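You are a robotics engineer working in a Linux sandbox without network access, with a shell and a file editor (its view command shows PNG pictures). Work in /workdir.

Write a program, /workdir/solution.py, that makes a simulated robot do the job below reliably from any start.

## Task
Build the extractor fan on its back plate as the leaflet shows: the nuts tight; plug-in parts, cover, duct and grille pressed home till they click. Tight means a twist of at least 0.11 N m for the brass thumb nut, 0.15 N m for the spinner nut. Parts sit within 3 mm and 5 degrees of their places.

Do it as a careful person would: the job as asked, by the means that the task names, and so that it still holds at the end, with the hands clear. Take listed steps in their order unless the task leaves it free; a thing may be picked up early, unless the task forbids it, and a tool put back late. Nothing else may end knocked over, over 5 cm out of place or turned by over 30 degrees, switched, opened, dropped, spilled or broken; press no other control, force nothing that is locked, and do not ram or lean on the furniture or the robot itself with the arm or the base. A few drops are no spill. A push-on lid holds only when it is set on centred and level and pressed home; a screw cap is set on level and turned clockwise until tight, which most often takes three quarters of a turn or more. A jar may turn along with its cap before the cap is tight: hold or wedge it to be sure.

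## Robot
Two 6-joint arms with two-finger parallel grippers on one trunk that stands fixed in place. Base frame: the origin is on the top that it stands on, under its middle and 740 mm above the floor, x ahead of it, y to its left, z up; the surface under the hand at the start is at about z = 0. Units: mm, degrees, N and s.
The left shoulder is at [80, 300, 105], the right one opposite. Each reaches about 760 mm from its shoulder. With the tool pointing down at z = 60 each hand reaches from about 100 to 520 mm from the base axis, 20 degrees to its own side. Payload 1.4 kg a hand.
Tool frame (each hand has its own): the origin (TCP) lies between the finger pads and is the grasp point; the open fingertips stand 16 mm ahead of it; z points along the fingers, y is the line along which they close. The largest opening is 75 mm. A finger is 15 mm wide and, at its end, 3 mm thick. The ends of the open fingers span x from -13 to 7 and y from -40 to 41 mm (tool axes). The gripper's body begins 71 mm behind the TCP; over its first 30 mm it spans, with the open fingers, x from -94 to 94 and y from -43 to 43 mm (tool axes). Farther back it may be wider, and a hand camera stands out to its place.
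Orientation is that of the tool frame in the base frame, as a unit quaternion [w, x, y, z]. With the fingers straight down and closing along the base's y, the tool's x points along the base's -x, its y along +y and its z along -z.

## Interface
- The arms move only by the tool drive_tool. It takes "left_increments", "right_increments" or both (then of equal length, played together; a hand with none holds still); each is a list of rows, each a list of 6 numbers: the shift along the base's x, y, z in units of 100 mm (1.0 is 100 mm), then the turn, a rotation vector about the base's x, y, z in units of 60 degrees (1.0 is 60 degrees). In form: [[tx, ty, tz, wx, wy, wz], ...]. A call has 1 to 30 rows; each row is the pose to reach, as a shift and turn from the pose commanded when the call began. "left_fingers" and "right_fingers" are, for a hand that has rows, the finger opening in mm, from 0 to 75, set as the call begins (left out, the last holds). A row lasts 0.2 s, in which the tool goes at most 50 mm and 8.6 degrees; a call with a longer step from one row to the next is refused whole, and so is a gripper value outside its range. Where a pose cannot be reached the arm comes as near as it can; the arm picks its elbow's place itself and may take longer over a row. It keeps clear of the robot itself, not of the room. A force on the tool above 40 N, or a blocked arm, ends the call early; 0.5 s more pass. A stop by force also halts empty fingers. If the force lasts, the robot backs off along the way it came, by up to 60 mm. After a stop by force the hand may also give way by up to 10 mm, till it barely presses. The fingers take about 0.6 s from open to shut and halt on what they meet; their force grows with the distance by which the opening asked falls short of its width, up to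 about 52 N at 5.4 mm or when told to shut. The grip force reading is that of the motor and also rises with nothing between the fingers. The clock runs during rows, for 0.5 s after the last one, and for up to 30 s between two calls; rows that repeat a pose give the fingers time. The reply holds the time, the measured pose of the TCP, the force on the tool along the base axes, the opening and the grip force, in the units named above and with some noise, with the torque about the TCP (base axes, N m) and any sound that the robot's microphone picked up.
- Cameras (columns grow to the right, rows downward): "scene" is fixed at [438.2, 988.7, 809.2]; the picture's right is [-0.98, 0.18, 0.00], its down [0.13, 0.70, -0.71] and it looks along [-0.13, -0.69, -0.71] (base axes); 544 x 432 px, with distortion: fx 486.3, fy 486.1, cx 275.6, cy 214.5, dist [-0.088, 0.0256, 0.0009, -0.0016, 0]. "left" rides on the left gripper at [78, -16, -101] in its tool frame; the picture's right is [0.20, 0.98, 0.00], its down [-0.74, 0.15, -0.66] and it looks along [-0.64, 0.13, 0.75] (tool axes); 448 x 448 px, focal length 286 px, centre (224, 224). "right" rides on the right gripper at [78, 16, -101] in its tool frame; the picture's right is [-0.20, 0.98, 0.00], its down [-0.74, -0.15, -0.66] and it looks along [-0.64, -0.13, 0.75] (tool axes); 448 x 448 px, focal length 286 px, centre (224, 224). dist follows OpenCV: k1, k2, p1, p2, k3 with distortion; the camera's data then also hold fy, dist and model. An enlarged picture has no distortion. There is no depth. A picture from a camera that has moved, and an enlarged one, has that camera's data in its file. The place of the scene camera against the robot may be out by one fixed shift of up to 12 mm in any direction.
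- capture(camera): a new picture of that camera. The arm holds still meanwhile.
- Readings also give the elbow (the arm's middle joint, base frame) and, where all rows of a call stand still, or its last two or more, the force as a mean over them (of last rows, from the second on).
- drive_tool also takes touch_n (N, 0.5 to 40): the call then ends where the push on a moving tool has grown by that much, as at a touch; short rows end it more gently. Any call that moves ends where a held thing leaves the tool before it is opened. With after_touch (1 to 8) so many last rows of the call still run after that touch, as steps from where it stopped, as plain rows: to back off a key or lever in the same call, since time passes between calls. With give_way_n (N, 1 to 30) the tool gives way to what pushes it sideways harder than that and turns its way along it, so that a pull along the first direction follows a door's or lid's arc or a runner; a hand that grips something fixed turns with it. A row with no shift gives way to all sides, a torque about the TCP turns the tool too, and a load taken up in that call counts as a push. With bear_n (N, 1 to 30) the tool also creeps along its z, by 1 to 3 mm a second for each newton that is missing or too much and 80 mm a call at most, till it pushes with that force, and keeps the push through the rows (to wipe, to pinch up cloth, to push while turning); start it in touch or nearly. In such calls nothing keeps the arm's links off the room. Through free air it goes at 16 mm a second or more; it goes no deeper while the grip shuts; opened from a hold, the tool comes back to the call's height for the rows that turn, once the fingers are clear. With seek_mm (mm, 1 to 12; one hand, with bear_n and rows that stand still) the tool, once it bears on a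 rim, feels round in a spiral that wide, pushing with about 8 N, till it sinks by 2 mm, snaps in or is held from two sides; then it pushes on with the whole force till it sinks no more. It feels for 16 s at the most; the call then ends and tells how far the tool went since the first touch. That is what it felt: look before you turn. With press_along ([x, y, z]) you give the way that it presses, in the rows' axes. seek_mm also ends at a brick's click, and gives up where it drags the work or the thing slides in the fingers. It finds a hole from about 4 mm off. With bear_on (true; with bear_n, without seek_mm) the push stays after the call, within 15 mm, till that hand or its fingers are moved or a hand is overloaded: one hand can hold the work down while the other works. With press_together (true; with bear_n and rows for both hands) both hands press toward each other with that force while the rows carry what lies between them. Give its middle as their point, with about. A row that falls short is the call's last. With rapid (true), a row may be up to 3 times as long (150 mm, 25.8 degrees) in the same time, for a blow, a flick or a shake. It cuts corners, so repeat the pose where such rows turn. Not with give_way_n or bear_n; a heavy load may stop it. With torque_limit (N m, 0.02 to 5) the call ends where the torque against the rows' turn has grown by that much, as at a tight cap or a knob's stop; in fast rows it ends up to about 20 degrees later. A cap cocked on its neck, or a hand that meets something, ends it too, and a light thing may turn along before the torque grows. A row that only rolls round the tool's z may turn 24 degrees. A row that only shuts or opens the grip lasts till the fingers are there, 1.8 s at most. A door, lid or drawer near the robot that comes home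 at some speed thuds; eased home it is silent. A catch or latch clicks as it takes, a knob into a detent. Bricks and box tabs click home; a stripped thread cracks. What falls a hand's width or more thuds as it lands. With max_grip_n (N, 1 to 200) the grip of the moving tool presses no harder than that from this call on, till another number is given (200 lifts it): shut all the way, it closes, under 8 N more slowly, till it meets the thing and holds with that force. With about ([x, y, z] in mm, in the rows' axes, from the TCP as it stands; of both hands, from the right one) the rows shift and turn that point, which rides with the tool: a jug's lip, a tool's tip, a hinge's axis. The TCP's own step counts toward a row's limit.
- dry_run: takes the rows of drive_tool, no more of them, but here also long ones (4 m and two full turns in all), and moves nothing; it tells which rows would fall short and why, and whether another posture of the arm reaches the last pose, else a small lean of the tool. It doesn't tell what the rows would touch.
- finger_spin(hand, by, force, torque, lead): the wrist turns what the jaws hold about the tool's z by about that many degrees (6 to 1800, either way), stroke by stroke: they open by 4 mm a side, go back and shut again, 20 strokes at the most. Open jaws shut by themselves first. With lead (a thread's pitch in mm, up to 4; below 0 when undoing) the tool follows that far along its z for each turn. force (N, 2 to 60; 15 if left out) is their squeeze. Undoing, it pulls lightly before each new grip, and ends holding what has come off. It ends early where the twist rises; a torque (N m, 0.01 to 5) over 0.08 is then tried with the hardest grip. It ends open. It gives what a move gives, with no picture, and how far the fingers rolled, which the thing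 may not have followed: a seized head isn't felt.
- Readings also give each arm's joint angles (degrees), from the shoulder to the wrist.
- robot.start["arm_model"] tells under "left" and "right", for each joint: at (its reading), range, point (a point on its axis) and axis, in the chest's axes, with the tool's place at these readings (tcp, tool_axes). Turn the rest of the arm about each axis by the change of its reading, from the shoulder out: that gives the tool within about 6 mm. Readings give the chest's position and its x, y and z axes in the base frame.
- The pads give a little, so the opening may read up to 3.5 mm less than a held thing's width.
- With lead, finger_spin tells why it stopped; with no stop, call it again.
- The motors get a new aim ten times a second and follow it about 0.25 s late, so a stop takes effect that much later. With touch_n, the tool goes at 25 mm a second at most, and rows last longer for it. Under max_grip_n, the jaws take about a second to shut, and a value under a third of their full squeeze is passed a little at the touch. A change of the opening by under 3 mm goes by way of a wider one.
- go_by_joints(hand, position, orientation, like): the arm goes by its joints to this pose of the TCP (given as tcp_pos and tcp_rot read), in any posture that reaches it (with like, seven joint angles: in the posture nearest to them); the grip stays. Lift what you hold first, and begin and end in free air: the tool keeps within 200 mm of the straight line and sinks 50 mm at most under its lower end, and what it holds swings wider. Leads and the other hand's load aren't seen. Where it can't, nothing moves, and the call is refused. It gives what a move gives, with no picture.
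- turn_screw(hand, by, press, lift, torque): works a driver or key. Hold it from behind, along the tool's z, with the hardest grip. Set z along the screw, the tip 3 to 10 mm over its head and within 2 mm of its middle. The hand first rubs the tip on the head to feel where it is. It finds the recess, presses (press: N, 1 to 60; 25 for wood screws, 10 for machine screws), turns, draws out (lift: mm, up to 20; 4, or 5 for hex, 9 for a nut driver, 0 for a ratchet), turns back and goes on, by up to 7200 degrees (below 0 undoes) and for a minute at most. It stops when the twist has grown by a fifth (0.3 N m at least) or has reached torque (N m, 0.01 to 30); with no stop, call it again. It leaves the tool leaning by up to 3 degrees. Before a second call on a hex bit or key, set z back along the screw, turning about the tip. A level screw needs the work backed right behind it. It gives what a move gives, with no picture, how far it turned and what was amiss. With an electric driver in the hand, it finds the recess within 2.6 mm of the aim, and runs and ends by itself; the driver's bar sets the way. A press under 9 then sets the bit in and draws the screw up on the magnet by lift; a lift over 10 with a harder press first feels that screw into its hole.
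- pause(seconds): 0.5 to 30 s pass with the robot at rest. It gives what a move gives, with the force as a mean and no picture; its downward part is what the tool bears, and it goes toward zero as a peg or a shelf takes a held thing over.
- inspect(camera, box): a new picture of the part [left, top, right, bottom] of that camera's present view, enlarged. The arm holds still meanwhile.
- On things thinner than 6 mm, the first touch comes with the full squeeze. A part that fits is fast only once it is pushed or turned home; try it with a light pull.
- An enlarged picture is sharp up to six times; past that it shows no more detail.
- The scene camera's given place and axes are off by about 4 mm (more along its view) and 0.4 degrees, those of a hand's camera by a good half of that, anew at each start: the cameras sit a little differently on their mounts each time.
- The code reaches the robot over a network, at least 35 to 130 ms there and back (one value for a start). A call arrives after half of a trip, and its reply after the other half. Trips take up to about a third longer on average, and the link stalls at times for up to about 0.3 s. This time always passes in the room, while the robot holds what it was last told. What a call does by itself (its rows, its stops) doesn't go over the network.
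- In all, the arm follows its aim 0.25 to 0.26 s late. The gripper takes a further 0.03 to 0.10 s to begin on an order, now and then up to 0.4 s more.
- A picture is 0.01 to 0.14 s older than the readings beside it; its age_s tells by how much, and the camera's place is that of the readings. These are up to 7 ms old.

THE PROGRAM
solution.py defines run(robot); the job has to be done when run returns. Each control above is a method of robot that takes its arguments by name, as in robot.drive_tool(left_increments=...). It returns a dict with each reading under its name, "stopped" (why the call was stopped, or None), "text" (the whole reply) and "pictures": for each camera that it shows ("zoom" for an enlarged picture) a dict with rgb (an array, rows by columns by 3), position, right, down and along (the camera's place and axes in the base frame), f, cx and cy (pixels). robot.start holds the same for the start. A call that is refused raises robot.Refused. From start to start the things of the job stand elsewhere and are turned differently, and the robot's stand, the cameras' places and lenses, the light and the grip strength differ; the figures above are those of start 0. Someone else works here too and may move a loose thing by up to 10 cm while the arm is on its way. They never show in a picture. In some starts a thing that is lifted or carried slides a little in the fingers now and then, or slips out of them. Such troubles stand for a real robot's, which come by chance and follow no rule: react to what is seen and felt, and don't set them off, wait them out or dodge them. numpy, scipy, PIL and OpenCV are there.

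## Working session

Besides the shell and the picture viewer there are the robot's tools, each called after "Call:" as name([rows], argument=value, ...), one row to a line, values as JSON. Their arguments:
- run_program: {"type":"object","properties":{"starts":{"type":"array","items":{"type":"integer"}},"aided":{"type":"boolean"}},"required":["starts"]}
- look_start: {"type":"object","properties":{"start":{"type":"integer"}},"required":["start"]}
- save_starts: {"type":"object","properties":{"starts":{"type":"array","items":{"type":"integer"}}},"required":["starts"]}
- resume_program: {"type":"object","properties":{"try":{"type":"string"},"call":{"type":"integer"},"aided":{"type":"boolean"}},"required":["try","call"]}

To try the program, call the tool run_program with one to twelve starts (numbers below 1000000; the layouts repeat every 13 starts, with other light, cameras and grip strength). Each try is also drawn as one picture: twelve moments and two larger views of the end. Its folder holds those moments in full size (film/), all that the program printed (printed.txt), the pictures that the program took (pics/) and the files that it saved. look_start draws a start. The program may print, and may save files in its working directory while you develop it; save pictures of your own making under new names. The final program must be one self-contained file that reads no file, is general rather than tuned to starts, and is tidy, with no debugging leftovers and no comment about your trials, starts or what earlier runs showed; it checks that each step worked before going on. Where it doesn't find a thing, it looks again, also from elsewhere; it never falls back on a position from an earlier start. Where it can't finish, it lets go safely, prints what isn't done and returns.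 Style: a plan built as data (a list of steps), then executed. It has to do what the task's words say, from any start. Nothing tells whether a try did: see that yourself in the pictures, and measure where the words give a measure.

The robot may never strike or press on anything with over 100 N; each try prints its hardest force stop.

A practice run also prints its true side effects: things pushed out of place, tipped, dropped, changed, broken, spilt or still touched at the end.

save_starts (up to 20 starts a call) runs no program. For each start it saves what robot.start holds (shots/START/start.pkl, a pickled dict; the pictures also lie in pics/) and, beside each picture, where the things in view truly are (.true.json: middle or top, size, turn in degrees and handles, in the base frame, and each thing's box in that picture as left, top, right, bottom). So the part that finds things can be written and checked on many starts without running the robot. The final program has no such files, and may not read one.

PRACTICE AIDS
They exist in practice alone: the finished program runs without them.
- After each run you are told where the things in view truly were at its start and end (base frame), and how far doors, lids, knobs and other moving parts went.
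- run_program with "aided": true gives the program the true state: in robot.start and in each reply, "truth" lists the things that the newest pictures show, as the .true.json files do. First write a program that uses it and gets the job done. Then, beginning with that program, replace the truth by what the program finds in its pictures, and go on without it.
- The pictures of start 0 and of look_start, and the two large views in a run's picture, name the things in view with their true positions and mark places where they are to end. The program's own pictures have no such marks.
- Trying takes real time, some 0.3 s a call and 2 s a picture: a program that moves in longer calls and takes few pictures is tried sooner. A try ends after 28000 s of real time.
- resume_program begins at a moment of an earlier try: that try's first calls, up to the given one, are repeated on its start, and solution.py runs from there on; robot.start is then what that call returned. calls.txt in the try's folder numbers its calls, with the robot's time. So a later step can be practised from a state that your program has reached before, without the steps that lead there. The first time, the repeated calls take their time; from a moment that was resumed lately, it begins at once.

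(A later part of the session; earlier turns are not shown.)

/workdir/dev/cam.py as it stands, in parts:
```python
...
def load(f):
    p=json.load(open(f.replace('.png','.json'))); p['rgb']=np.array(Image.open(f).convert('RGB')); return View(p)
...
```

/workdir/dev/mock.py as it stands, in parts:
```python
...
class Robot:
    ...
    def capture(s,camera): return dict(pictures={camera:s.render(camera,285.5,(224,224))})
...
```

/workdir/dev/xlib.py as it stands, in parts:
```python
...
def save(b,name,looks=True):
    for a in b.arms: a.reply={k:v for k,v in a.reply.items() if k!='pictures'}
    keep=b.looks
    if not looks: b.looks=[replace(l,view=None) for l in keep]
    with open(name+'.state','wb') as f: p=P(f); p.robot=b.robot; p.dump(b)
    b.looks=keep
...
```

```bash
cd /workdir && cat src/e_arm.py; sed -n 1,200p src/h_grips.py
```

```text
# ---------------------------------------------------------------------------------------------- arms

LIMITS = np.array([[-148, 173], [-88, 118], [20, 175], [-88, 88], [2, 178], [-118, 118]], float)
UPPER_ARM, FOREARM, FOREARM_ANGLE, WRIST_DROP = 264.0, np.hypot(245, 60), np.degrees(np.arctan2(245, 60)), 74.0
WRIST_TO_TCP = np.array([44.0, 0.0, 166.26])
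PARKED = np.array([-10.0, -12, 105, 80, 90, 0])
WIDE_F, WIDE_SIZE = 286.0, 448
MOUNTS = {"left": twist([78.18, -16.14, -99.42, -34.37, -27.98, 74.69]),
          "right": twist([78.18, 16.12, -99.92, -29.53, -36.18, 96.82])}

# Friction leaves each joint this far short of its aim. A pulse, a one-row jerk of the aim, moves it by
# PULSE_GAIN times what the pulse has beyond PULSE_START (backward, forward).
FRICTION = np.array([0.45, 1.1, 0.75, 0.7, 0.65, 0.5])
STIFFNESS = np.array([80, 80, 80, 10, 10, 10]) * 1000 * np.radians(1)  # N mm for a degree of lag
PULSE_START = np.array([[0.65, 0.65], [2.2, 2.0], [1.55, 1.07], [1.1, 1.1], [1.0, 1.0], [0.9, 0.9]])
PULSE_GAIN = np.array([0.3, 0.55, 0.55, 0.36, 0.38, 0.38])

# What readings leave out: the joints' offsets, the sag of joints 2 to 5 under weight, the shift and lean of the
# arm's foot, and a twist of the camera's mount.
FLAW_MEAN = np.r_[0, 0, 0, 0, 0, 0, 0.45, 1.0, 2.4, 4.5, 0, 0, 0, 0, -0.7, 0, 0, 0, 0, 0, 0]
FLAW_SPREAD = np.r_[0.4, 0.5, 0.7, 3, 1, 2, 0.15, 0.4, 1.2, 2, 15, 5, 3, 0.8, 0.8, 2, 2, 2, 0.15, 0.15, 0.15]


def upright(degrees):
    """The direction in the arm's plane, as (outward, upward), that leans by so much from the vertical."""
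    a = np.radians(degrees)
    return np.array([np.sin(a), np.cos(a)])


def room_of(q):
    """How far each joint is from its limits; a nearly straight elbow has little reach to give."""
    return np.minimum((q - LIMITS[:, 0]) / (1, 1, 5, 1, 1, 1), LIMITS[:, 1] - q)


def legal(q):
    return np.clip(q, LIMITS[:, 0] + 0.3, LIMITS[:, 1] - 0.3)


class Chain:
    """The geometry of one arm with its flaws: where the hand truly is at given readings of the joints."""

    def __init__(self, name, flaws=0 * FLAW_MEAN):
        self.name, self.flaws = name, flaws
        self.side = 1 if name == "left" else -1
        self.foot = twist(np.r_[flaws[10:15], 0] + (60, 300 * self.side, 0, 0, 0, 0))
        self.base = self.foot[:3, 3]
        self.mount = MOUNTS[name] @ twist(flaws[15:])

    def bones(self, q):
        """Shoulder, elbow, wrist joint and wrist middle in the arm's plane, and the hand's turn against that plane."""
        pitch = q[1] + q[2] + q[3] - 180
        points = np.cumsum([(20, 105), UPPER_ARM * upright(q[1]), FOREARM * upright(q[1] + q[2] - 90 + FOREARM_ANGLE),
                            -WRIST_DROP * upright(pitch)], 0)
        return points, turn(Y * pitch) @ turn(X * self.side * (q[4] - 90)) @ turn(Z * self.side * q[5]) @ DOWN

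    def slack(self, q):
        """By how much the joints truly stand beyond their readings."""
        points, R = self.bones(q)
        shoulder, elbow, joint, middle = points[:, 0]
        hand = middle + 60 * R[0, 2]
        loads = [0, elbow + 1.3 * joint + 0.9 * hand - 3.2 * shoulder, 1.3 * joint + 0.9 * hand - 2.2 * elbow,
                 0.9 * hand + 0.4 * middle - 1.3 * joint, -54 * self.side * R[1, 2], 0]
        return self.flaws[:6] + np.r_[0, self.flaws[6:10], 0] * loads / 1000

    def skeleton(self, q):
        """The true points of the joints, and the true pose of the tool."""
        q = q + self.slack(q)
        points, R = self.bones(q)
        swing = self.foot[:3, :3] @ turn(-Z * self.side * q[0])
        points = self.base + points @ swing[:, ::2].T
        return points, pose(points[-1] + swing @ R @ WRIST_TO_TCP, swing @ R)

    def tool(self, q):
        return self.skeleton(q)[1]

    def camera(self, q):
        return self.tool(q) @ self.mount

    def jacobian(self, q, point=np.zeros(3)):
        """The shift and turn of a point of the tool for one degree of each joint."""
        here = self.tool(q) @ pose(point)
        return np.stack([gap(here, self.tool(q + 0.01 * d) @ pose(point)) * 100 for d in np.eye(6)], 1)

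    def solve(self, T, margin=2.0):
        """The joint readings that bring the tool to T, or None if they would come within margin of a limit."""
        T = inverse(self.foot) @ T
        middle = T[:3, 3] - T[:3, :3] @ WRIST_TO_TCP
        azimuth = np.degrees(np.arctan2(middle[1], middle[0]))
        M = turn(-Z * azimuth) @ T[:3, :3] @ DOWN
        pitch, lean, roll = np.degrees([np.arctan2(M[0, 2], M[2, 2]), -np.arcsin(np.clip(M[1, 2], -1, 1)),
                                        np.arctan2(M[1, 0], M[1, 1])])
        span = np.array([norm(middle[:2]) - 20, middle[2] - 105]) + WRIST_DROP * upright(pitch)
        length = norm(span)
        if not 40 < length < UPPER_ARM + FOREARM:
            return None
        direction = np.degrees(np.arctan2(*span))
        upper, fore = (np.degrees(np.arccos((length ** 2 + a * a - b * b) / (2 * a * length)))
                       for a, b in ((UPPER_ARM, FOREARM), (FOREARM, UPPER_ARM)))
        q2, q3 = direction - upper, upper + fore + 90 - FOREARM_ANGLE
        true = np.array([-self.side * azimuth, q2, q3, pitch + 180 - q2 - q3, 90 + self.side * lean, self.side * roll])
        q = true - self.slack(true - self.slack(true - self.flaws[:6]))
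        return q if room_of(q).min() > margin else None


class Arm:
    """Moves one arm by joint angles, and makes up for the friction in its joints."""

    def __init__(self, robot, name):
        self.robot, self.name = robot, name
        self.ideal, self.chain = Chain(name), Chain(name, FLAW_MEAN)
        self.pulse_start = PULSE_START.copy()
        self.droop = np.zeros(6)
        self.held = self.hold = self.taken_from = None
        self.catches = 0
        self.note(robot.start)
        self.home = self.aim = self.sent = self.q
        self.aim_known = False

    def listen(self, reply):
        """Counts the catches that are heard to take, less those that let go."""
        for line in reply["text"].splitlines():
            if line.startswith("heard"):
                self.catches += line.count("snap") + line.count("click") - line.count("pop")
        return reply

    def note(self, reply):
        """Takes in the readings; the finer reading of the tool's place sharpens those of the joints."""
        self.reply = reply
        q = np.delete(reply[f"{self.name}_joint angles"], 2)
        J = self.ideal.jacobian(q)[:3]
        miss = np.array(reply[f"{self.name}_tcp_pos"]) - self.ideal.tool(q)[:3, 3]
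        self.q = q + J.T @ np.linalg.solve(J @ J.T + 4 * np.eye(3), miss)
        self.opening = reply[f"{self.name}_grip_width"]
        return self.listen(reply)

    @property
    def tool(self):
        return self.chain.tool(self.q)

    @property
    def camera(self):
        return self.chain.camera(self.q)

    def picture(self, box=None):
        if box is None:
            return View(self.listen(self.robot.capture(camera=self.name))["pictures"][self.name])
        return View(self.listen(self.robot.inspect(camera=self.name, box=box))["pictures"]["zoom"])

    def sag(self, q):
        """How far the arm's own weight and that of the held part bend the joints."""
        return self.droop + (self.strain(self.held.kind.weight * Z, self.held.body().middle, q) if self.held else 0)

    def increments(self, path):
        """The argument that gives a path of joint angles as rows; their turn runs on past a half circle."""
        origin, rows = self.ideal.tool(self.sent), [np.zeros(6)]
        for q in path:
            row = gap(origin, self.ideal.tool(q))
            if row[3:] @ rows[-1][3:] < -90 ** 2:
                row[3:] -= 360 * unit(row[3:])
            rows.append(row)
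        return {f"{self.name}_increments": np.round(rows[1:] / np.repeat([100, 60], 3), 6).tolist()}

    def allows(self, path):
        """Whether the robot, which keeps clear of itself, would follow a path of joint angles."""
        with suppress(self.robot.Refused):
            rows = self.increments(path[::-1][::len(path) // 30 + 1][::-1])
            return "fall short" not in self.listen(self.robot.dry_run(**rows))["text"]
        return True

    def drive(self, aims, fingers=None, **options):
        """Plays joint aims as rows, with more rows where a step is too long. Gives why it stopped early, or None."""
        corners, orders = [self.sent] + [legal(q + self.sag(q)) for q in aims], []
        for a, b in zip(corners, corners[1:]):
            step = gap(self.ideal.tool(a), self.ideal.tool(b)) / (3 if options.get("rapid") else 1)
            orders += list(np.linspace(a, b, int(max(norm(step[:3]) / 48, norm(step[3:]) / 8.3)) + 2)[1:])
        if fingers is not None:
            options[f"{self.name}_fingers"] = float(np.clip(fingers, 0, 75))
        for chunk in (orders[first:first + 30] for first in range(0, len(orders), 30)):
            reply = self.note(self.robot.drive_tool(**self.increments(chunk), **options))
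            if reply["stopped"]:
                self.lose_aim()
                return reply["stopped"]
            self.sent, self.aim = chunk[-1], chunk[-1] - self.sag(chunk[-1])
            if "out of reach" in reply["text"]:
                self.lose_aim()
                self.anchor()
                if abs(self.q - chunk[-1]).max() > 10:
                    return "it fell short"
        return None

    def lose_aim(self):
        self.aim, self.sent, self.aim_known = self.q, self.q, False

    def anchor(self):
        """Makes the aim known again after a call that changed it by itself."""
        if not self.aim_known:
            q = legal(self.q)
            T = self.ideal.tool(q)
            with suppress(self.robot.Refused):
                self.note(self.robot.go_by_joints(
                    hand=self.name, position=T[:3, 3].tolist(), like=np.insert(q, 2, 0).tolist(),
                    orientation=np.roll(Rotation.from_matrix(T[:3, :3]).as_quat(), 1).tolist()))
                self.aim, self.sent, self.aim_known = q, q, True

    def rows_along(self, path, speed, spin=5.0):
        """Aims that follow a path of joint angles, easing in and out, by at most speed mm and spin degrees a row."""
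        path = np.array(path)
        poses = [self.ideal.tool(q) for q in path]
        steps = np.array([gap(A, B) for A, B in zip(poses, poses[1:])])
        effort = np.maximum(norm(steps[:, :3]) / speed, norm(steps[:, 3:]) / min(spin, speed / 3))
        effort = np.r_[0, np.cumsum(np.maximum(effort, abs(np.diff(path, axis=0)).max(1) / (spin + 2)) + 1e-9)]
        count = int(effort[-1] + 3.2)
        ramp = np.minimum(np.arange(count) + 0.7, count - np.arange(count) - 0.5).clip(0, 2.5)
        times = np.r_[0, np.cumsum(ramp)] / ramp.sum() * effort[-1]
        aims = np.stack([np.interp(times, effort, joint) for joint in path.T], 1)
        lead = FRICTION * np.clip(np.diff(aims, axis=0) / 0.02, -1, 1)
        return list(aims[1:] + lead)

    def follow(self, path, speed=36.0, **options):
        rows = self.rows_along([self.q, *path], speed)
        return self.drive(rows + [rows[-1]] * 2 + [path[-1]], **options)

    def pulse(self, step):
        """Moves the joints by a small step. Learns how hard a pulse each one needs, and how much it droops."""
        before, joints, way = self.q, np.arange(6), (step > 0).astype(int)
        size = self.pulse_start[joints, way] + np.minimum(abs(step) / PULSE_GAIN, 2.2)
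        self.drive([before + np.sign(step) * size, before + np.clip(step, -0.8, 0.8)])
        short = (np.minimum(abs(step), 2.2 * PULSE_GAIN) - np.sign(step) * (self.q - before)) * (step != 0)
        self.pulse_start[joints, way] += 0.4 * np.clip(short / PULSE_GAIN, -0.6, 0.6)
        self.pulse_start = np.clip(self.pulse_start, 0.5 * PULSE_START, 1.5 * PULSE_START)
        crept = (self.q - before) * (step == 0)
        self.droop = np.clip(self.droop - (crept + 0.15 * np.sign(crept)) * (abs(crept) > 0.15), -2, 2)

    def line(self, goal):
        """Joint angles along the straight way of the tool to a goal, or None if a part of it is out of reach."""
        start = self.tool
        step = gap(start, goal)
        shares = np.linspace(0, 1, int(max(norm(step[:3]) / 6, norm(step[3:]) / 4)) + 2)[1:]
        path = [self.chain.solve(between(start, goal, share), -1.0) for share in shares]
        return None if any(q is None for q in path) else path

    def trim(self, goal, point, within, lean=0.6, turn_within=0.3, above=0.0):
        """Brings a point of the tool to where it is at the goal pose, by pulses.

        The shoulder joint, which moves the tool up and down, is left short so that the point stays about `above`
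        mm higher. The wrist does the fine work. Gives the angle of the shoulder at which the goal is reached.
        """
        J = self.chain.jacobian(self.q, point)
        weights = np.array([20, 20, 20, 1, 1, 0.5 / turn_within])
        errors = []
        for _ in range(14):
            error = gap(self.tool @ pose(point), goal @ pose(point))
            errors.append(norm(error[:3] + above * Z))
            for joints in ([1, 3, 4, 5], [0, 1, 3, 4, 5], [1, 2, 3, 4, 5], [0, 1, 2, 3, 4, 5]):
                step = np.zeros(6)
                step[joints] = np.linalg.lstsq(J[:, joints] * weights[:, None], error * weights, rcond=None)[0]
                if norm((error - J @ step)[3:5]) < lean and room_of(self.q + step).min() > 0.8:
                    break
            shoulder = self.q[1] + step[1]
            step[1] += above / J[2, 1]
            sideways = norm(J[:2].T) * abs(step)
            needed = (sideways > 0.6 * within) | (abs(step) > [9, 9, 9, 9, 9, turn_within])
            needed[1] = abs(step[1] * J[2, 1]) > max(1.0, 0.45 * above)
            if not needed[[1, 5]].any() and norm(J[:2] @ (step * (np.arange(6) != 1))) < within or not needed.any():
                break
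            if len(errors) > 4 and min(errors[-4:]) > max(2.5, 0.8 * errors[-5]):
                break
            self.pulse(step * needed)
        return shoulder

    def lower(self, shoulder):
        """Goes the last few mm by the shoulder joint alone, while friction holds the others where they are."""
        only = np.eye(6)[1]
        step = shoulder - self.q[1]
        if abs(step) > 1.0:
            lead = 0.55 * np.sign(step) * FRICTION[1]
            self.drive([self.q + only * (share * step + lead) for share in (0.4, 0.7, 0.9, 1, 1)]
                       + [self.q + only * step])
        else:
            self.pulse(only * step)

    def strain(self, force, point, q=None):
        """How far beyond the joints their aims must lie for a point of the tool to push with a force."""
        return np.degrees(self.chain.jacobian(self.q if q is None else q, point)[:3].T @ force) / STIFFNESS

    def push(self, goal, force, point, rows=8):
        """Goes for some joint angles while the push of a point of the tool grows to a force."""
        strain = self.strain(force, point)
        step = goal - self.q + strain + FRICTION * np.clip((goal - self.q + strain) / 0.3, -1, 1)
        shares = np.r_[np.linspace(0, 1, rows + 1)[1:], 1, 1]
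        return self.drive([self.aim + share * (self.q + step - self.aim) for share in shares])

    def relax(self):
        """Takes the strain out of the joints."""
        self.drive([self.aim + share * (self.q - self.aim) for share in (0.3, 0.6, 0.85, 1)])

    def rest(self, seconds):
        self.note(self.robot.pause(seconds=seconds))

    def grip(self, opening, rows=3, **options):
        return self.drive([self.aim] * rows, fingers=opening, **options)


# ---------------------------------------------------------------------------------------------- grips

@dataclass
class Hold:
    """A place to grip a part: where the fingertips' middle goes, the way they close and the width.

    Fingers that come askew by some degrees turn the part by so much as they shut. A tube's wall settles in the
    middle of the pads, which lies some mm `aside` of their tips; the more they lean, the wider and higher they
    must come to pass its rim, and the more they draw it in. A hold that costs over 10 serves only to carry.
    """
    at: tuple
    closing: np.ndarray
    width: float
    cost: float = 0.0
    skew: float = 0.0
    aside: float = 0.0


def all_round(height, width):
    return [Hold((0, 0, height), heading(azimuth), width) for azimuth in range(0, 360, 12)]


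def across_box(height, along_x, along_y):
    """Holds on opposite faces of a box; those that come askew are for where the arm cannot reach otherwise."""
    return [Hold((0, 0, height + 5 * bool(skew)), heading(azimuth),
                 along_y if azimuth % 180 else along_x, abs(skew), skew)
            for azimuth in range(0, 360, 90) for skew in (0, -15, 15, -30, 30) if azimuth % 180 or abs(skew) < 30]


@dataclass(eq=False)
class Kind:
    """A kind of part, with its weight in N. It looks the same after a turn by `period` degrees (0: any turn).

    `falls` are the turns by which it may come to rest when it falls. A reversible part has the same shape upside down.
    """
    name: str
    count: int
    weight: float
    period: float
    hues: tuple
    holds: list
    falls: tuple = ()
    reversible: bool = False

    @property
    def model(self):
        return MODELS[self.name]

    @cached_property
    def centre(self):
        """The point on the part's axis around which most of it lies."""
        return self.model.cloud.mean(0).round() * Z

    def resting(self, R, at):
        """The pose of such a part on the table, turned by R and with its centre over a point."""
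        return pose((*(at[:2] - R[:2] @ self.centre), -(self.model.corners @ R[2]).min()), R)

    def settled(self, T, up):
        """The pose on the table that is nearest to T and has some way up."""
        return self.resting(levelled(T[:3, :3], up), carry(T, self.centre))

    def turns(self, R, least):
        """The turns about the vertical, at least so many, that cover all the ways a part turned by R can look."""
        period = self.period if abs(R[2, 2]) > 0.5 else 180 if self.reversible else 360
        count = max(least, int(period * self.model.reach / 500)) if period else 1
        return [turn(Z * yaw) @ R for yaw in sorted(wrap(np.arange(count) / count, 1) * period, key=abs)]

    def facing(self, T, way):
        """Of a pose and its like upside down, the one in which the part's top points more or less some way."""
        return T @ pose(2 * self.centre, turn(180 * X)) if self.reversible and T[:3, 2] @ way < -0.5 else T

    @cached_property
    def bulk(self):
        """The side of a square that is about as large as the part looks."""
        grid = np.mgrid[-120:120:1.0, -120:120:1.0].reshape(2, -1).T
        eye = 3000 * unit(np.array([1.0, 0.5, 1.6]))
        rays = unit(grid @ np.linalg.svd(eye[None])[2][1:] - eye)
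        return np.sqrt((cast([Body(self.model, np.eye(4))], eye, rays)[2] >= 0).sum())


ON_SIDE, ON_END, ON_HEAD = 90 * X, 90 * Y, 180 * X
KINDS = {kind.name: kind for kind in (
    Kind("grommet", 3, 0.0, 0, ("black", "grey"), all_round(2.5, 16), (ON_SIDE,), True),
    Kind("motor", 1, 1.5, 120, ("black", "grey", "wood"), all_round(18, 42), (112 * X,)),
    Kind("thumb nut", 3, 0.2, 0, ("yellow", "wood"), all_round(13, 17), (ON_SIDE, ON_HEAD)),
    Kind("damp sensor", 1, 0.1, 180, ("black", "grey"), across_box(12, 20, 18), (ON_SIDE, ON_END), True),
    Kind("timer", 1, 0.1, 180, ("red",), across_box(14, 28, 16), (ON_SIDE, ON_END), True),
    Kind("capacitor", 1, 0.1, 0, ("yellow", "wood"), all_round(15, 18), (ON_SIDE, ON_HEAD)),
    Kind("cover", 1, 0.5, 180, ("grey",),
         [Hold((0, y, 33 if skew else 20), heading(azimuth), 44, abs(y) / 3 + abs(skew), skew)
          for y, azimuth, skew in product(range(-48, 49, 12), (0, 180), (0, -12, 12, -24, 24, -36, 36))]),
    Kind("impeller", 1, 0.4, 60, ("blue",), all_round(19.5, 38.5)),
    Kind("spinner nut", 1, 0.1, 0, ("grey",), all_round(3, 26), (ON_SIDE, ON_HEAD)),
    Kind("duct", 1, 1.2, 0, ("grey",), [Hold(61 * heading(azimuth) + 64 * Z, heading(azimuth + flip), 3, aside=-5)
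                                        for azimuth in range(0, 360, 12) for flip in (0, 180)], (ON_SIDE,)),
    Kind("grille", 1, 0.5, 0, ("grey",), all_round(12.5, 34.5)))}


@dataclass(eq=False)
class Part:
    """A part and its pose: in the base frame when loose, the tool's when held, and the plate's when fitted."""
    kind: Kind
    T: np.ndarray
    merit: float = 0.0

    def body(self, frame=np.eye(4), unsure=False):
        return Body(self.kind.model, frame @ self.T, unsure)

    @property
    def centre(self):
        return carry(self.T, self.kind.centre)

    @property
    def up(self):
        """The way up, in the part's own frame."""
        return self.T[2, :3]

    @property
    def upright(self):
        return self.up[2] > 0.5


def backed(T, by):
    return T @ pose((0, 0, -by))


@dataclass(eq=False)
class Grip:
    """The tool's pose in a part's frame, the opening for its approach, and how far back along the fingers that begins.

    The part is put down again with the vector `lands` of its frame pointing up, and comes to rest with `ends` so.
    """
    kind: Kind
    T: np.ndarray
    tilt: float
    width: float
    opening: int
    back: float
    cost: float
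    askew: np.ndarray
    lands: np.ndarray
    ends: np.ndarray

    @property
    def only_to_carry(self):
        return self.cost - abs(self.tilt) > 10

    def on(self, T, back=0.0):
        """The pose of the open hand at a part that stands at T, or so far back along the fingers."""
        return backed(T @ self.askew @ self.T, back)

    @cached_property
    def fits(self):
        """Whether the open hand is clear of the part itself."""
        hand, T = hand_model(self.opening), self.on(np.eye(4))
        return min(self.kind.model.distance(carry(T, hand.cloud)).min(),
                   hand.distance(carry(inverse(T), self.kind.model.cloud)).min()) > 1.2


TILTS = (0, 8, -8, 15, -15, 24, -24, 31, -31, 38, -38, -41, 44, -44, -47, 50, -50, -53, -56, -62)
LOW_TILTS = (-44, 31)  # Beyond these the hand's body meets the table when the fingertips are near it.


def tilted_grips(kind, hold, up):
    """The grips at a hold on a part in whose frame `up` points up, tilted about the line along which they close."""
    closing, at, fallen, tube = hold.closing, np.array(hold.at, float), up[2] < 0.5, hold.aside != 0
    if fallen:
        at[2] = max(at[2], kind.centre[2])
    for tilt in TILTS if abs(closing @ up) < 0.01 and not (fallen and hold.skew) else ():
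        R = np.c_[np.cross(closing, up), closing, up] @ turn(Y * tilt) @ DOWN
        tcp = at - R @ (hold.aside, 0, TIP - 4)
        rise = -5 if fallen else tube * (tilt / 20) ** 2
        tcp += up * (at @ up + rise - min((tcp + R @ (x, 0, TIP)) @ up for x in (FINGER[0][1], 7)))
        back = min(((kind.model.corners - at) @ up).max() + 15, 38) / -(R[:, 2] @ up)
        draw = tube * 12 * (R[:, 2] - up * (R[:, 2] @ up))
        askew = pose(at - draw, turn(Z * hold.skew)) @ inverse(pose(at))
        opening = round(np.clip(hold.width + 16 + abs(tilt if tube else hold.skew), 32, 75))
        cost = abs(tilt) + hold.cost + 100 * fallen
        yield Grip(kind, pose(tcp + draw, R), tilt, hold.width, opening, back, cost, askew, up, up)


def righted(grip):
    """Versions of a grip that tip a fallen part far enough to rock onto its foot or, from its head, onto its side."""
    closing, up = grip.T[:3, 1], grip.lands
    for angle in (-90, 90) if up[2] < -0.5 else [np.degrees(np.arctan2(np.cross(Z, up) @ closing, up[2]))]:
        by = np.clip(grip.tilt + angle, *LOW_TILTS) - grip.tilt
        if by * np.sign(angle) >= np.ptp(LOW_TILTS):
            yield replace(grip, cost=grip.cost - 80, lands=up @ turn(closing * by), ends=up @ turn(closing * angle))


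@lru_cache(None)
def grips_of(kind, up=(0, 0, 1)):
    """The grips of a kind of part, the best first."""
    up = unit(np.array(up, float))
    grips = [grip for hold in kind.holds for grip in tilted_grips(kind, hold, up)]
    if up[2] < 0.5:
        grips += [version for grip in grips for version in righted(grip)]
        lengthwise = [Hold(kind.centre, way, kind.model.high[2], 20) for way in (Z, -Z) if kind.model.high[2] < 40]
```

```bash
cd /workdir && python - <<'E'
from PIL import Image,ImageDraw
import json
fs=[('129',n) for n in ('891_left','910_zoom','911_left','931_zoom','938_zoom','939_left','951_zoom','952_left')]+[('137',n) for n in ('946_left','967_zoom','968_left','981_zoom','988_zoom','989_left','1000_zoom','1001_left')]
S=Image.new('RGB',(4*390,4*390))
for k,(s,n) in enumerate(fs):
    im=Image.open(f'runs/060_start{s}/pics/{n}.png').convert('RGB').resize((390,390)); ImageDraw.Draw(im).text((3,3),s+' '+n,fill=(255,255,0)); S.paste(im,(k%4*390,k//4*390))
    j=json.load(open(f'runs/060_start{s}/pics/{n}.json')); print(s,n,j.get('position'),j.get('along'))
S.save('/tmp/s.png')
E
sed -n 826,872p runs/060_start129/calls.txt | tr '\n' ';'; ls runs/060_start129
```

```text
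129 891_left [531.8, 277.2, 147.7] [0.9382, 0.3451, -0.0262]
129 910_zoom [526.4, 267.3, 148.8] [0.9651, -0.261, -0.0181]
129 911_left [526.4, 267.4, 148.8] [0.9652, -0.2609, -0.0181]
129 931_zoom [527.4, 270.3, 128.1] [0.9579, -0.2798, -0.0645]
129 938_zoom [98.4, 47.4, 150.6] [0.4681, -0.883, -0.0352]
129 939_left [98.4, 47.4, 150.6] [0.4681, -0.883, -0.0353]
129 951_zoom [196.8, 57.0, 201.4] [0.5909, -0.6358, -0.4965]
129 952_left [196.8, 57.0, 201.4] [0.5909, -0.6357, -0.4965]
137 946_left [495.7, 212.3, 150.6] [0.8733, 0.4127, -0.2589]
137 967_zoom [485.6, 238.1, 143.2] [0.8968, -0.3819, -0.2232]
137 968_left [485.6, 238.1, 143.2] [0.8968, -0.3818, -0.2232]
137 981_zoom [491.9, 240.6, 131.2] [0.8899, -0.3991, -0.221]
137 988_zoom [124.2, 218.1, 141.6] [0.9749, 0.0959, -0.2011]
137 989_left [124.2, 218.1, 141.6] [0.9749, 0.0959, -0.2011]
137 1000_zoom [144.3, 293.7, 183.2] [0.8127, 0.3219, -0.4859]
137 1001_left [144.3, 293.7, 183.2] [0.8128, 0.3215, -0.4859]
826 1567.4 s drive_tool;827 1567.7 s dry_run;828 1567.8 s dry_run;829 1571.8 s drive_tool;830 1571.8 s inspect;831 1571.9 s capture;832 1575.0 s drive_tool;833 1576.0 s drive_tool;834 1577.0 s drive_tool;835 1577.9 s drive_tool;836 1579.0 s drive_tool;837 1580.0 s drive_tool;838 1580.9 s drive_tool;839 1581.9 s drive_tool;840 1582.9 s drive_tool;841 1584.0 s drive_tool;842 1585.0 s drive_tool;843 1585.9 s drive_tool;844 1588.3 s drive_tool;845 1588.5 s dry_run;846 1592.8 s drive_tool;847 1593.1 s dry_run;848 1593.2 s dry_run;849 1597.2 s drive_tool;850 1597.3 s inspect;851 1597.4 s capture;852 1600.2 s drive_tool;853 1601.1 s drive_tool;854 1602.2 s drive_tool;855 1603.2 s drive_tool;856 1604.1 s drive_tool;857 1605.1 s drive_tool;858 1606.0 s drive_tool;859 1607.0 s drive_tool;860 1608.0 s drive_tool;861 1608.9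 s drive_tool;862 1609.9 s drive_tool;863 1610.9 s drive_tool;864 1611.8 s drive_tool;865 1612.8 s drive_tool;866 1613.8 s drive_tool;867 1614.8 s drive_tool;868 1615.8 s drive_tool;869 1617.3 s drive_tool;870 1619.9 s drive_tool;871 1620.0 s inspect;872 1620.1 s dry_run;calls.txt
film
film.png
pics
printed.txt
solution.py
```

View /tmp/s.png

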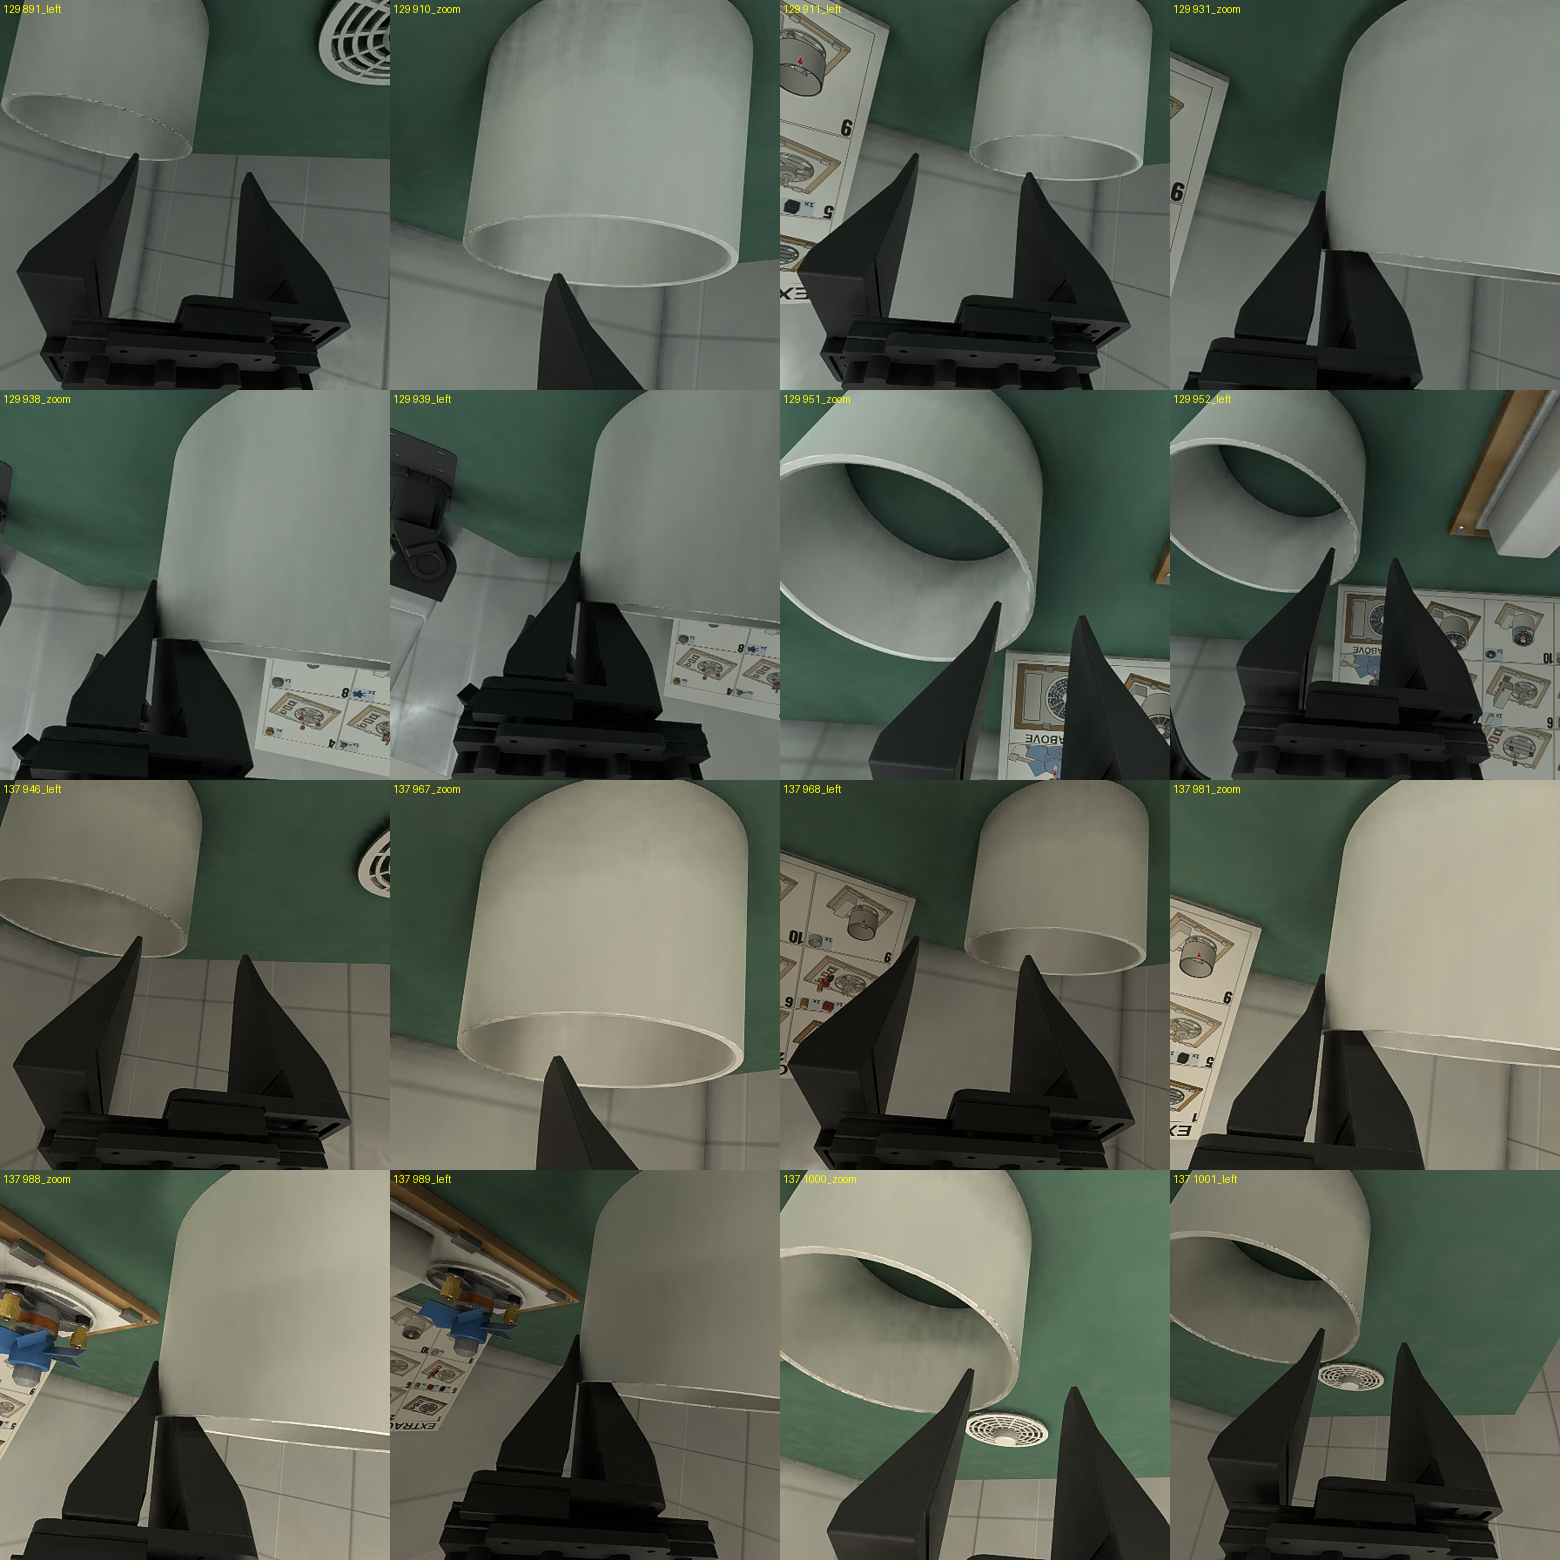

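```bash
cd /workdir && cat > solution.py <<'E'
def run(robot):
    s=robot.start
    print({k:v for k,v in s.items() if k.startswith('left')}); print(s['text'][:600])
    r=robot.capture(camera='left')
    print([ (t['name'],t['centre']) for t in (r['truth']['things'] if isinstance(r['truth'],dict) else r['truth']) if 'duct' in t['name']])
    robot.capture(camera='scene')
E
cat src/m_plan.py
```

```text
# ---------------------------------------------------------------------------------------------- the job

PLAN = [
    *(Step("grommet", stud + DECK * Z, 35, 25, "laid") for stud in STUDS),
    Step("motor", (0, 0, DECK + 2), 33, 15, "laid"),
    *(Step("thumb nut", stud + (DECK + 13) * Z, 24, 12, "screwed", rest=6, pitch=1.0, twist=0.11) for stud in STUDS),
    Step("damp sensor", (SOCKET_X, -40, DECK), 18, 6.3, "pressed", tilt=15),
    Step("timer", (SOCKET_X, 0, DECK), 18, 6.3, "pressed", tilt=15),
    Step("capacitor", (SOCKET_X, 40, DECK), 18, 6.3, "pressed", tilt=15),
    Step("cover", (SOCKET_X, 0, DECK), 42, 4.6, "pressed", rubs=3, tilt=15),
    Step("impeller", (0, 0, DECK + 38), 51, 42, "laid", onto="motor"),
    Step("spinner nut", (0, 0, DECK + 68), 21, 12, "screwed", onto="motor", rest=7.5, pitch=1.25, twist=0.15),
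    Step("duct", (0, 0, DECK), 96, 6, "pressed"),
    Step("grille", (0, 0, DECK + 84.2), 45, 7.8, "let go and pressed", rest=3.5, push=0),
]


def run(robot):
    fitter, left_to_do = Fitter(robot), list(PLAN)
    try:
        fitter.draw_in()
        fitter.persist(fitter.survey)
        while left_to_do:
            fitter.persist(fitter.install, left_to_do[0])
            print("Fitted:", left_to_do.pop(0).name)
        fitter.persist(fitter.secure)
    except (Stuck, Trouble, robot.Refused) as trouble:
        print(f"Stopped: {trouble}. Not done: {', '.join(step.name for step in left_to_do)}.")
    fitter.withdraw()
```

Call:
resume_program(try="060_start129", call=843, aided=true)

```text
start 129: the program ran to its end; ended at 1586 s after 2 calls; force stops 0; side effects: none; picture: runs/061_start129/film.png
truly, at the start (base frame, mm): motor grommet middle [386.0, 330.0, 5.0], turned -52.0 degrees; motor grommet middle [230.0, 200.0, 5.0], turned 165.0 degrees; fan motor middle [230.0, 85.0, 39.0], turned -128.0 degrees; impeller middle [313.0, -66.0, 15.0], turned 36.0 degrees; brass thumb nut middle [175.0, 140.0, 11.0], turned 78.0 degrees; brass thumb nut middle [533.0, 99.0, 11.0], turned -141.0 degrees; brass thumb nut middle [510.0, 278.0, 11.0], turned 36.0 degrees; spinner nut middle [376.0, 432.0, 10.0], turned -110.0 degrees; motor capacitor middle [468.0, -7.0, 16.0], turned 174.0 degrees; timer module middle [97.0, -113.0, 15.0], turned -46.0 degrees; damp sensor middle [98.0, 27.0, 13.0], turned -119.0 degrees; wiring cover middle [173.0, -185.0, 21.0], turned -54.0 degrees; fan duct middle [718.0, 274.0, 46.0], turned -150.0 degrees; fan grille middle [606.0, 440.0, 12.0], turned -18.0 degrees; fan leaflet middle [600.0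, -76.0, 133.0], turned -134.0 degrees
truly, at the end (base frame, mm): fan motor middle [432.0, 161.0, 59.0], turned -135.0 degrees; impeller middle [424.0, 170.0, 71.0], turned -76.0 degrees; brass thumb nut middle [455.0, 139.0, 42.0], turned 65.0 degrees; brass thumb nut middle [436.0, 212.0, 42.0], turned -168.0 degrees; spinner nut middle [424.0, 169.0, 96.0], turned -169.0 degrees; wiring cover middle [356.0, 102.0, 39.0], turned 45.0 degrees; fan duct middle [718.0, 274.0, 46.0], turned -150.0 degrees; fan grille middle [606.0, 440.0, 12.0], turned -18.0 degrees; fan leaflet middle [600.0, -76.0, 133.0], turned -134.0 degrees
{'left_tcp_pos': [684.0, 329.1, 87.9], 'left_tcp_rot': [0.383, -0.109, 0.916, 0.048], 'left_wrist_force': [-2.8, -1.1, -1.6], 'left_moment': [0.03, -0.06, -0.01], 'left_grip_width': 63.0, 'left_grasp_force': 0.0, 'left_joint angles': [-0.9, 55.2, 0.0, 41.0, 39.1, 99.2, 8.9], 'left_elbow': [298.2, 307.3, 254.7], "left joints allow a turn about the tool's z of": [130.0, -110.0]}
clock: 1585.9
left_tcp_pos: [684.0, 329.1, 87.9]
left_tcp_rot: [0.383, -0.109, 0.916, 0.048]
left_wrist_force: [-2.8, -1.1, -1.6]
left_moment: [0.03, -0.06, -0.01]
left_grip_width: 63.0
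left_grasp_force: 0.0
left_joint angles: [-0.9, 55.2, 0.0, 41.0, 39.1, 99.2, 8.9]
left_elbow: [298.2, 307.3, 254.7]
right_tcp_pos: [256.1, -334.7, 167.0]
right_tcp_rot: [0.06, 0.088, 0.994, -0.009]
right_wrist_force: [-0.3, 0.0, 0.0]
right_moment: [-0.04, 0.05, 0.0]
right_grip_width: 60.0
right_grasp_force: 0.0
right_joint angles: [-9.8, -11.8, 0.0, 104.7, 80.1, 90.4, 0.3]
right_elbow: [28.4, -292.8, 364.4]
lef
[('fan duct', [718.0, 274.0, 46.0])]
```

```bash
cd /workdir && cp backup/solution_060.py solution.py; ls runs | tail -3; ls runs/061*/pics
```

```text
060_start136
060_start137
061_start129
905_left.json
905_left.png
906_scene.json
906_scene.png
```

```bash
cd /workdir && cmp solution.py runs/060_start137/solution.py && echo identical; python - <<'E'
from PIL import Image,ImageDraw
import json,glob,os,numpy as np,cv2
S=Image.new('RGB',(6*265,4*265))
for k,s in enumerate(range(126,138)):
    fs=sorted((int(os.path.basename(f).split('_')[0]),f) for f in glob.glob(f'runs/060_start{s}/pics/*_left.png'))
    # first picture with the blue impeller in the fingers over the plate
    sc=[]
    for n,f in fs:
        h=cv2.cvtColor(np.array(Image.open(f).convert('RGB')),cv2.COLOR_RGB2HSV)
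        blue=((h[...,0]>98)&(h[...,0]<115)&(h[...,1]>120)&(h[...,2]>40)).sum()
        red=(((h[...,0]<5)|(h[...,0]>174))&(h[...,1]>140)&(h[...,2]>50)).sum()
        wood=((h[...,0]>8)&(h[...,0]<22)&(h[...,1]>90)&(h[...,2]>50)).sum()
        sc.append((n,f,blue,red,wood))
    reds=[x for x in sc if x[3]>250 and x[4]>1500]
    a=reds[-1] if reds else sc[0]
    later=[x for x in sc if x[0]>a[0] and x[2]>3000 and x[4]>3000]
    b=later[0] if later else sc[-1]
    for j,x in enumerate((a,b)):
        im=Image.open(x[1]).convert('RGB').crop((60,0,390,330)).resize((265,265)); ImageDraw.Draw(im).text((3,3),f'{s} {x[0]}',fill=(255,255,0)); i=2*k+j; S.paste(im,(i%6*265,i//6*265))
S.save('/tmp/s.png')
E
grep -n "def secure" -A22 src/l_fitting.py; grep -n "def persist" -A22 src/*.py
```

```text
identical
331:    def secure(self):
332-        """Presses the latched parts home again if a catch has been heard to let go."""
333-        for step, button in self.buttons.items():
334-            poses = [shifted(self.plate @ button, height * Z) for height in (25, 6)]
335-            if self.catches < 0 and way_cost(self.space(self.worker, 2), poses, 2.0) < np.inf:
336-                self.work = self.plate
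337-                self.travel(self.worker, self.worker.chain.solve(poses[0]), 2)
338-                self.sight(step, step.seat, 2.0)
339-                self.press_on(button, -1)
340-        if self.catches < 0:
341-            print("A catch has let go, and has not taken again.")
342-        self.worker.catches = self.helper.catches = 0
343-
344-    def latch(self, step, seat, held, held_at):
345-        """Makes sure that a part that has just been let go has clicked home; else it is taken out again."""
346-        grip = inverse(self.work) @ held_at
347-        top = carry(grip, PINCH) * (1, 1, 0) + carry(seat, step.kind.model.high) * Z
348-        button = shifted(grip, top - carry(grip, lowest_tip(grip)))
349-        if self.catches < 1:
350-            self.press_on(button, 1)
351-        if self.catches < 1:
352-            self.take_back(held, held_at)
353-            if step.kind in self.fallen:
src/l_fitting.py:408:    def persist(self, action, *arguments):
src/l_fitting.py-409-        """Carries out an action; after a mishap it starts afresh."""
src/l_fitting.py-410-        for _ in range(12):
src/l_fitting.py-411-            try:
src/l_fitting.py-412-                self.empty_hands()
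src/l_fitting.py-413-                return action(*arguments)
src/l_fitting.py-414-            except (Trouble, self.robot.Refused) as trouble:
src/l_fitting.py-415-                print(f"Trying again: {trouble}.")
src/l_fitting.py-416-        raise Stuck("there have been too many mishaps")
src/l_fitting.py-417-
src/l_fitting.py-418-    def withdraw(self):
src/l_fitting.py-419-        """Puts down what is held, and takes the hands away from the work."""
src/l_fitting.py-420-        for action in (self.empty_hands, self.empty_hands, *(partial(self.park, arm) for arm in self.arms)):
src/l_fitting.py-421-            try:
src/l_fitting.py-422-                action()
src/l_fitting.py-423-            except (Trouble, self.robot.Refused) as trouble:
src/l_fitting.py-424-                print(trouble)
```

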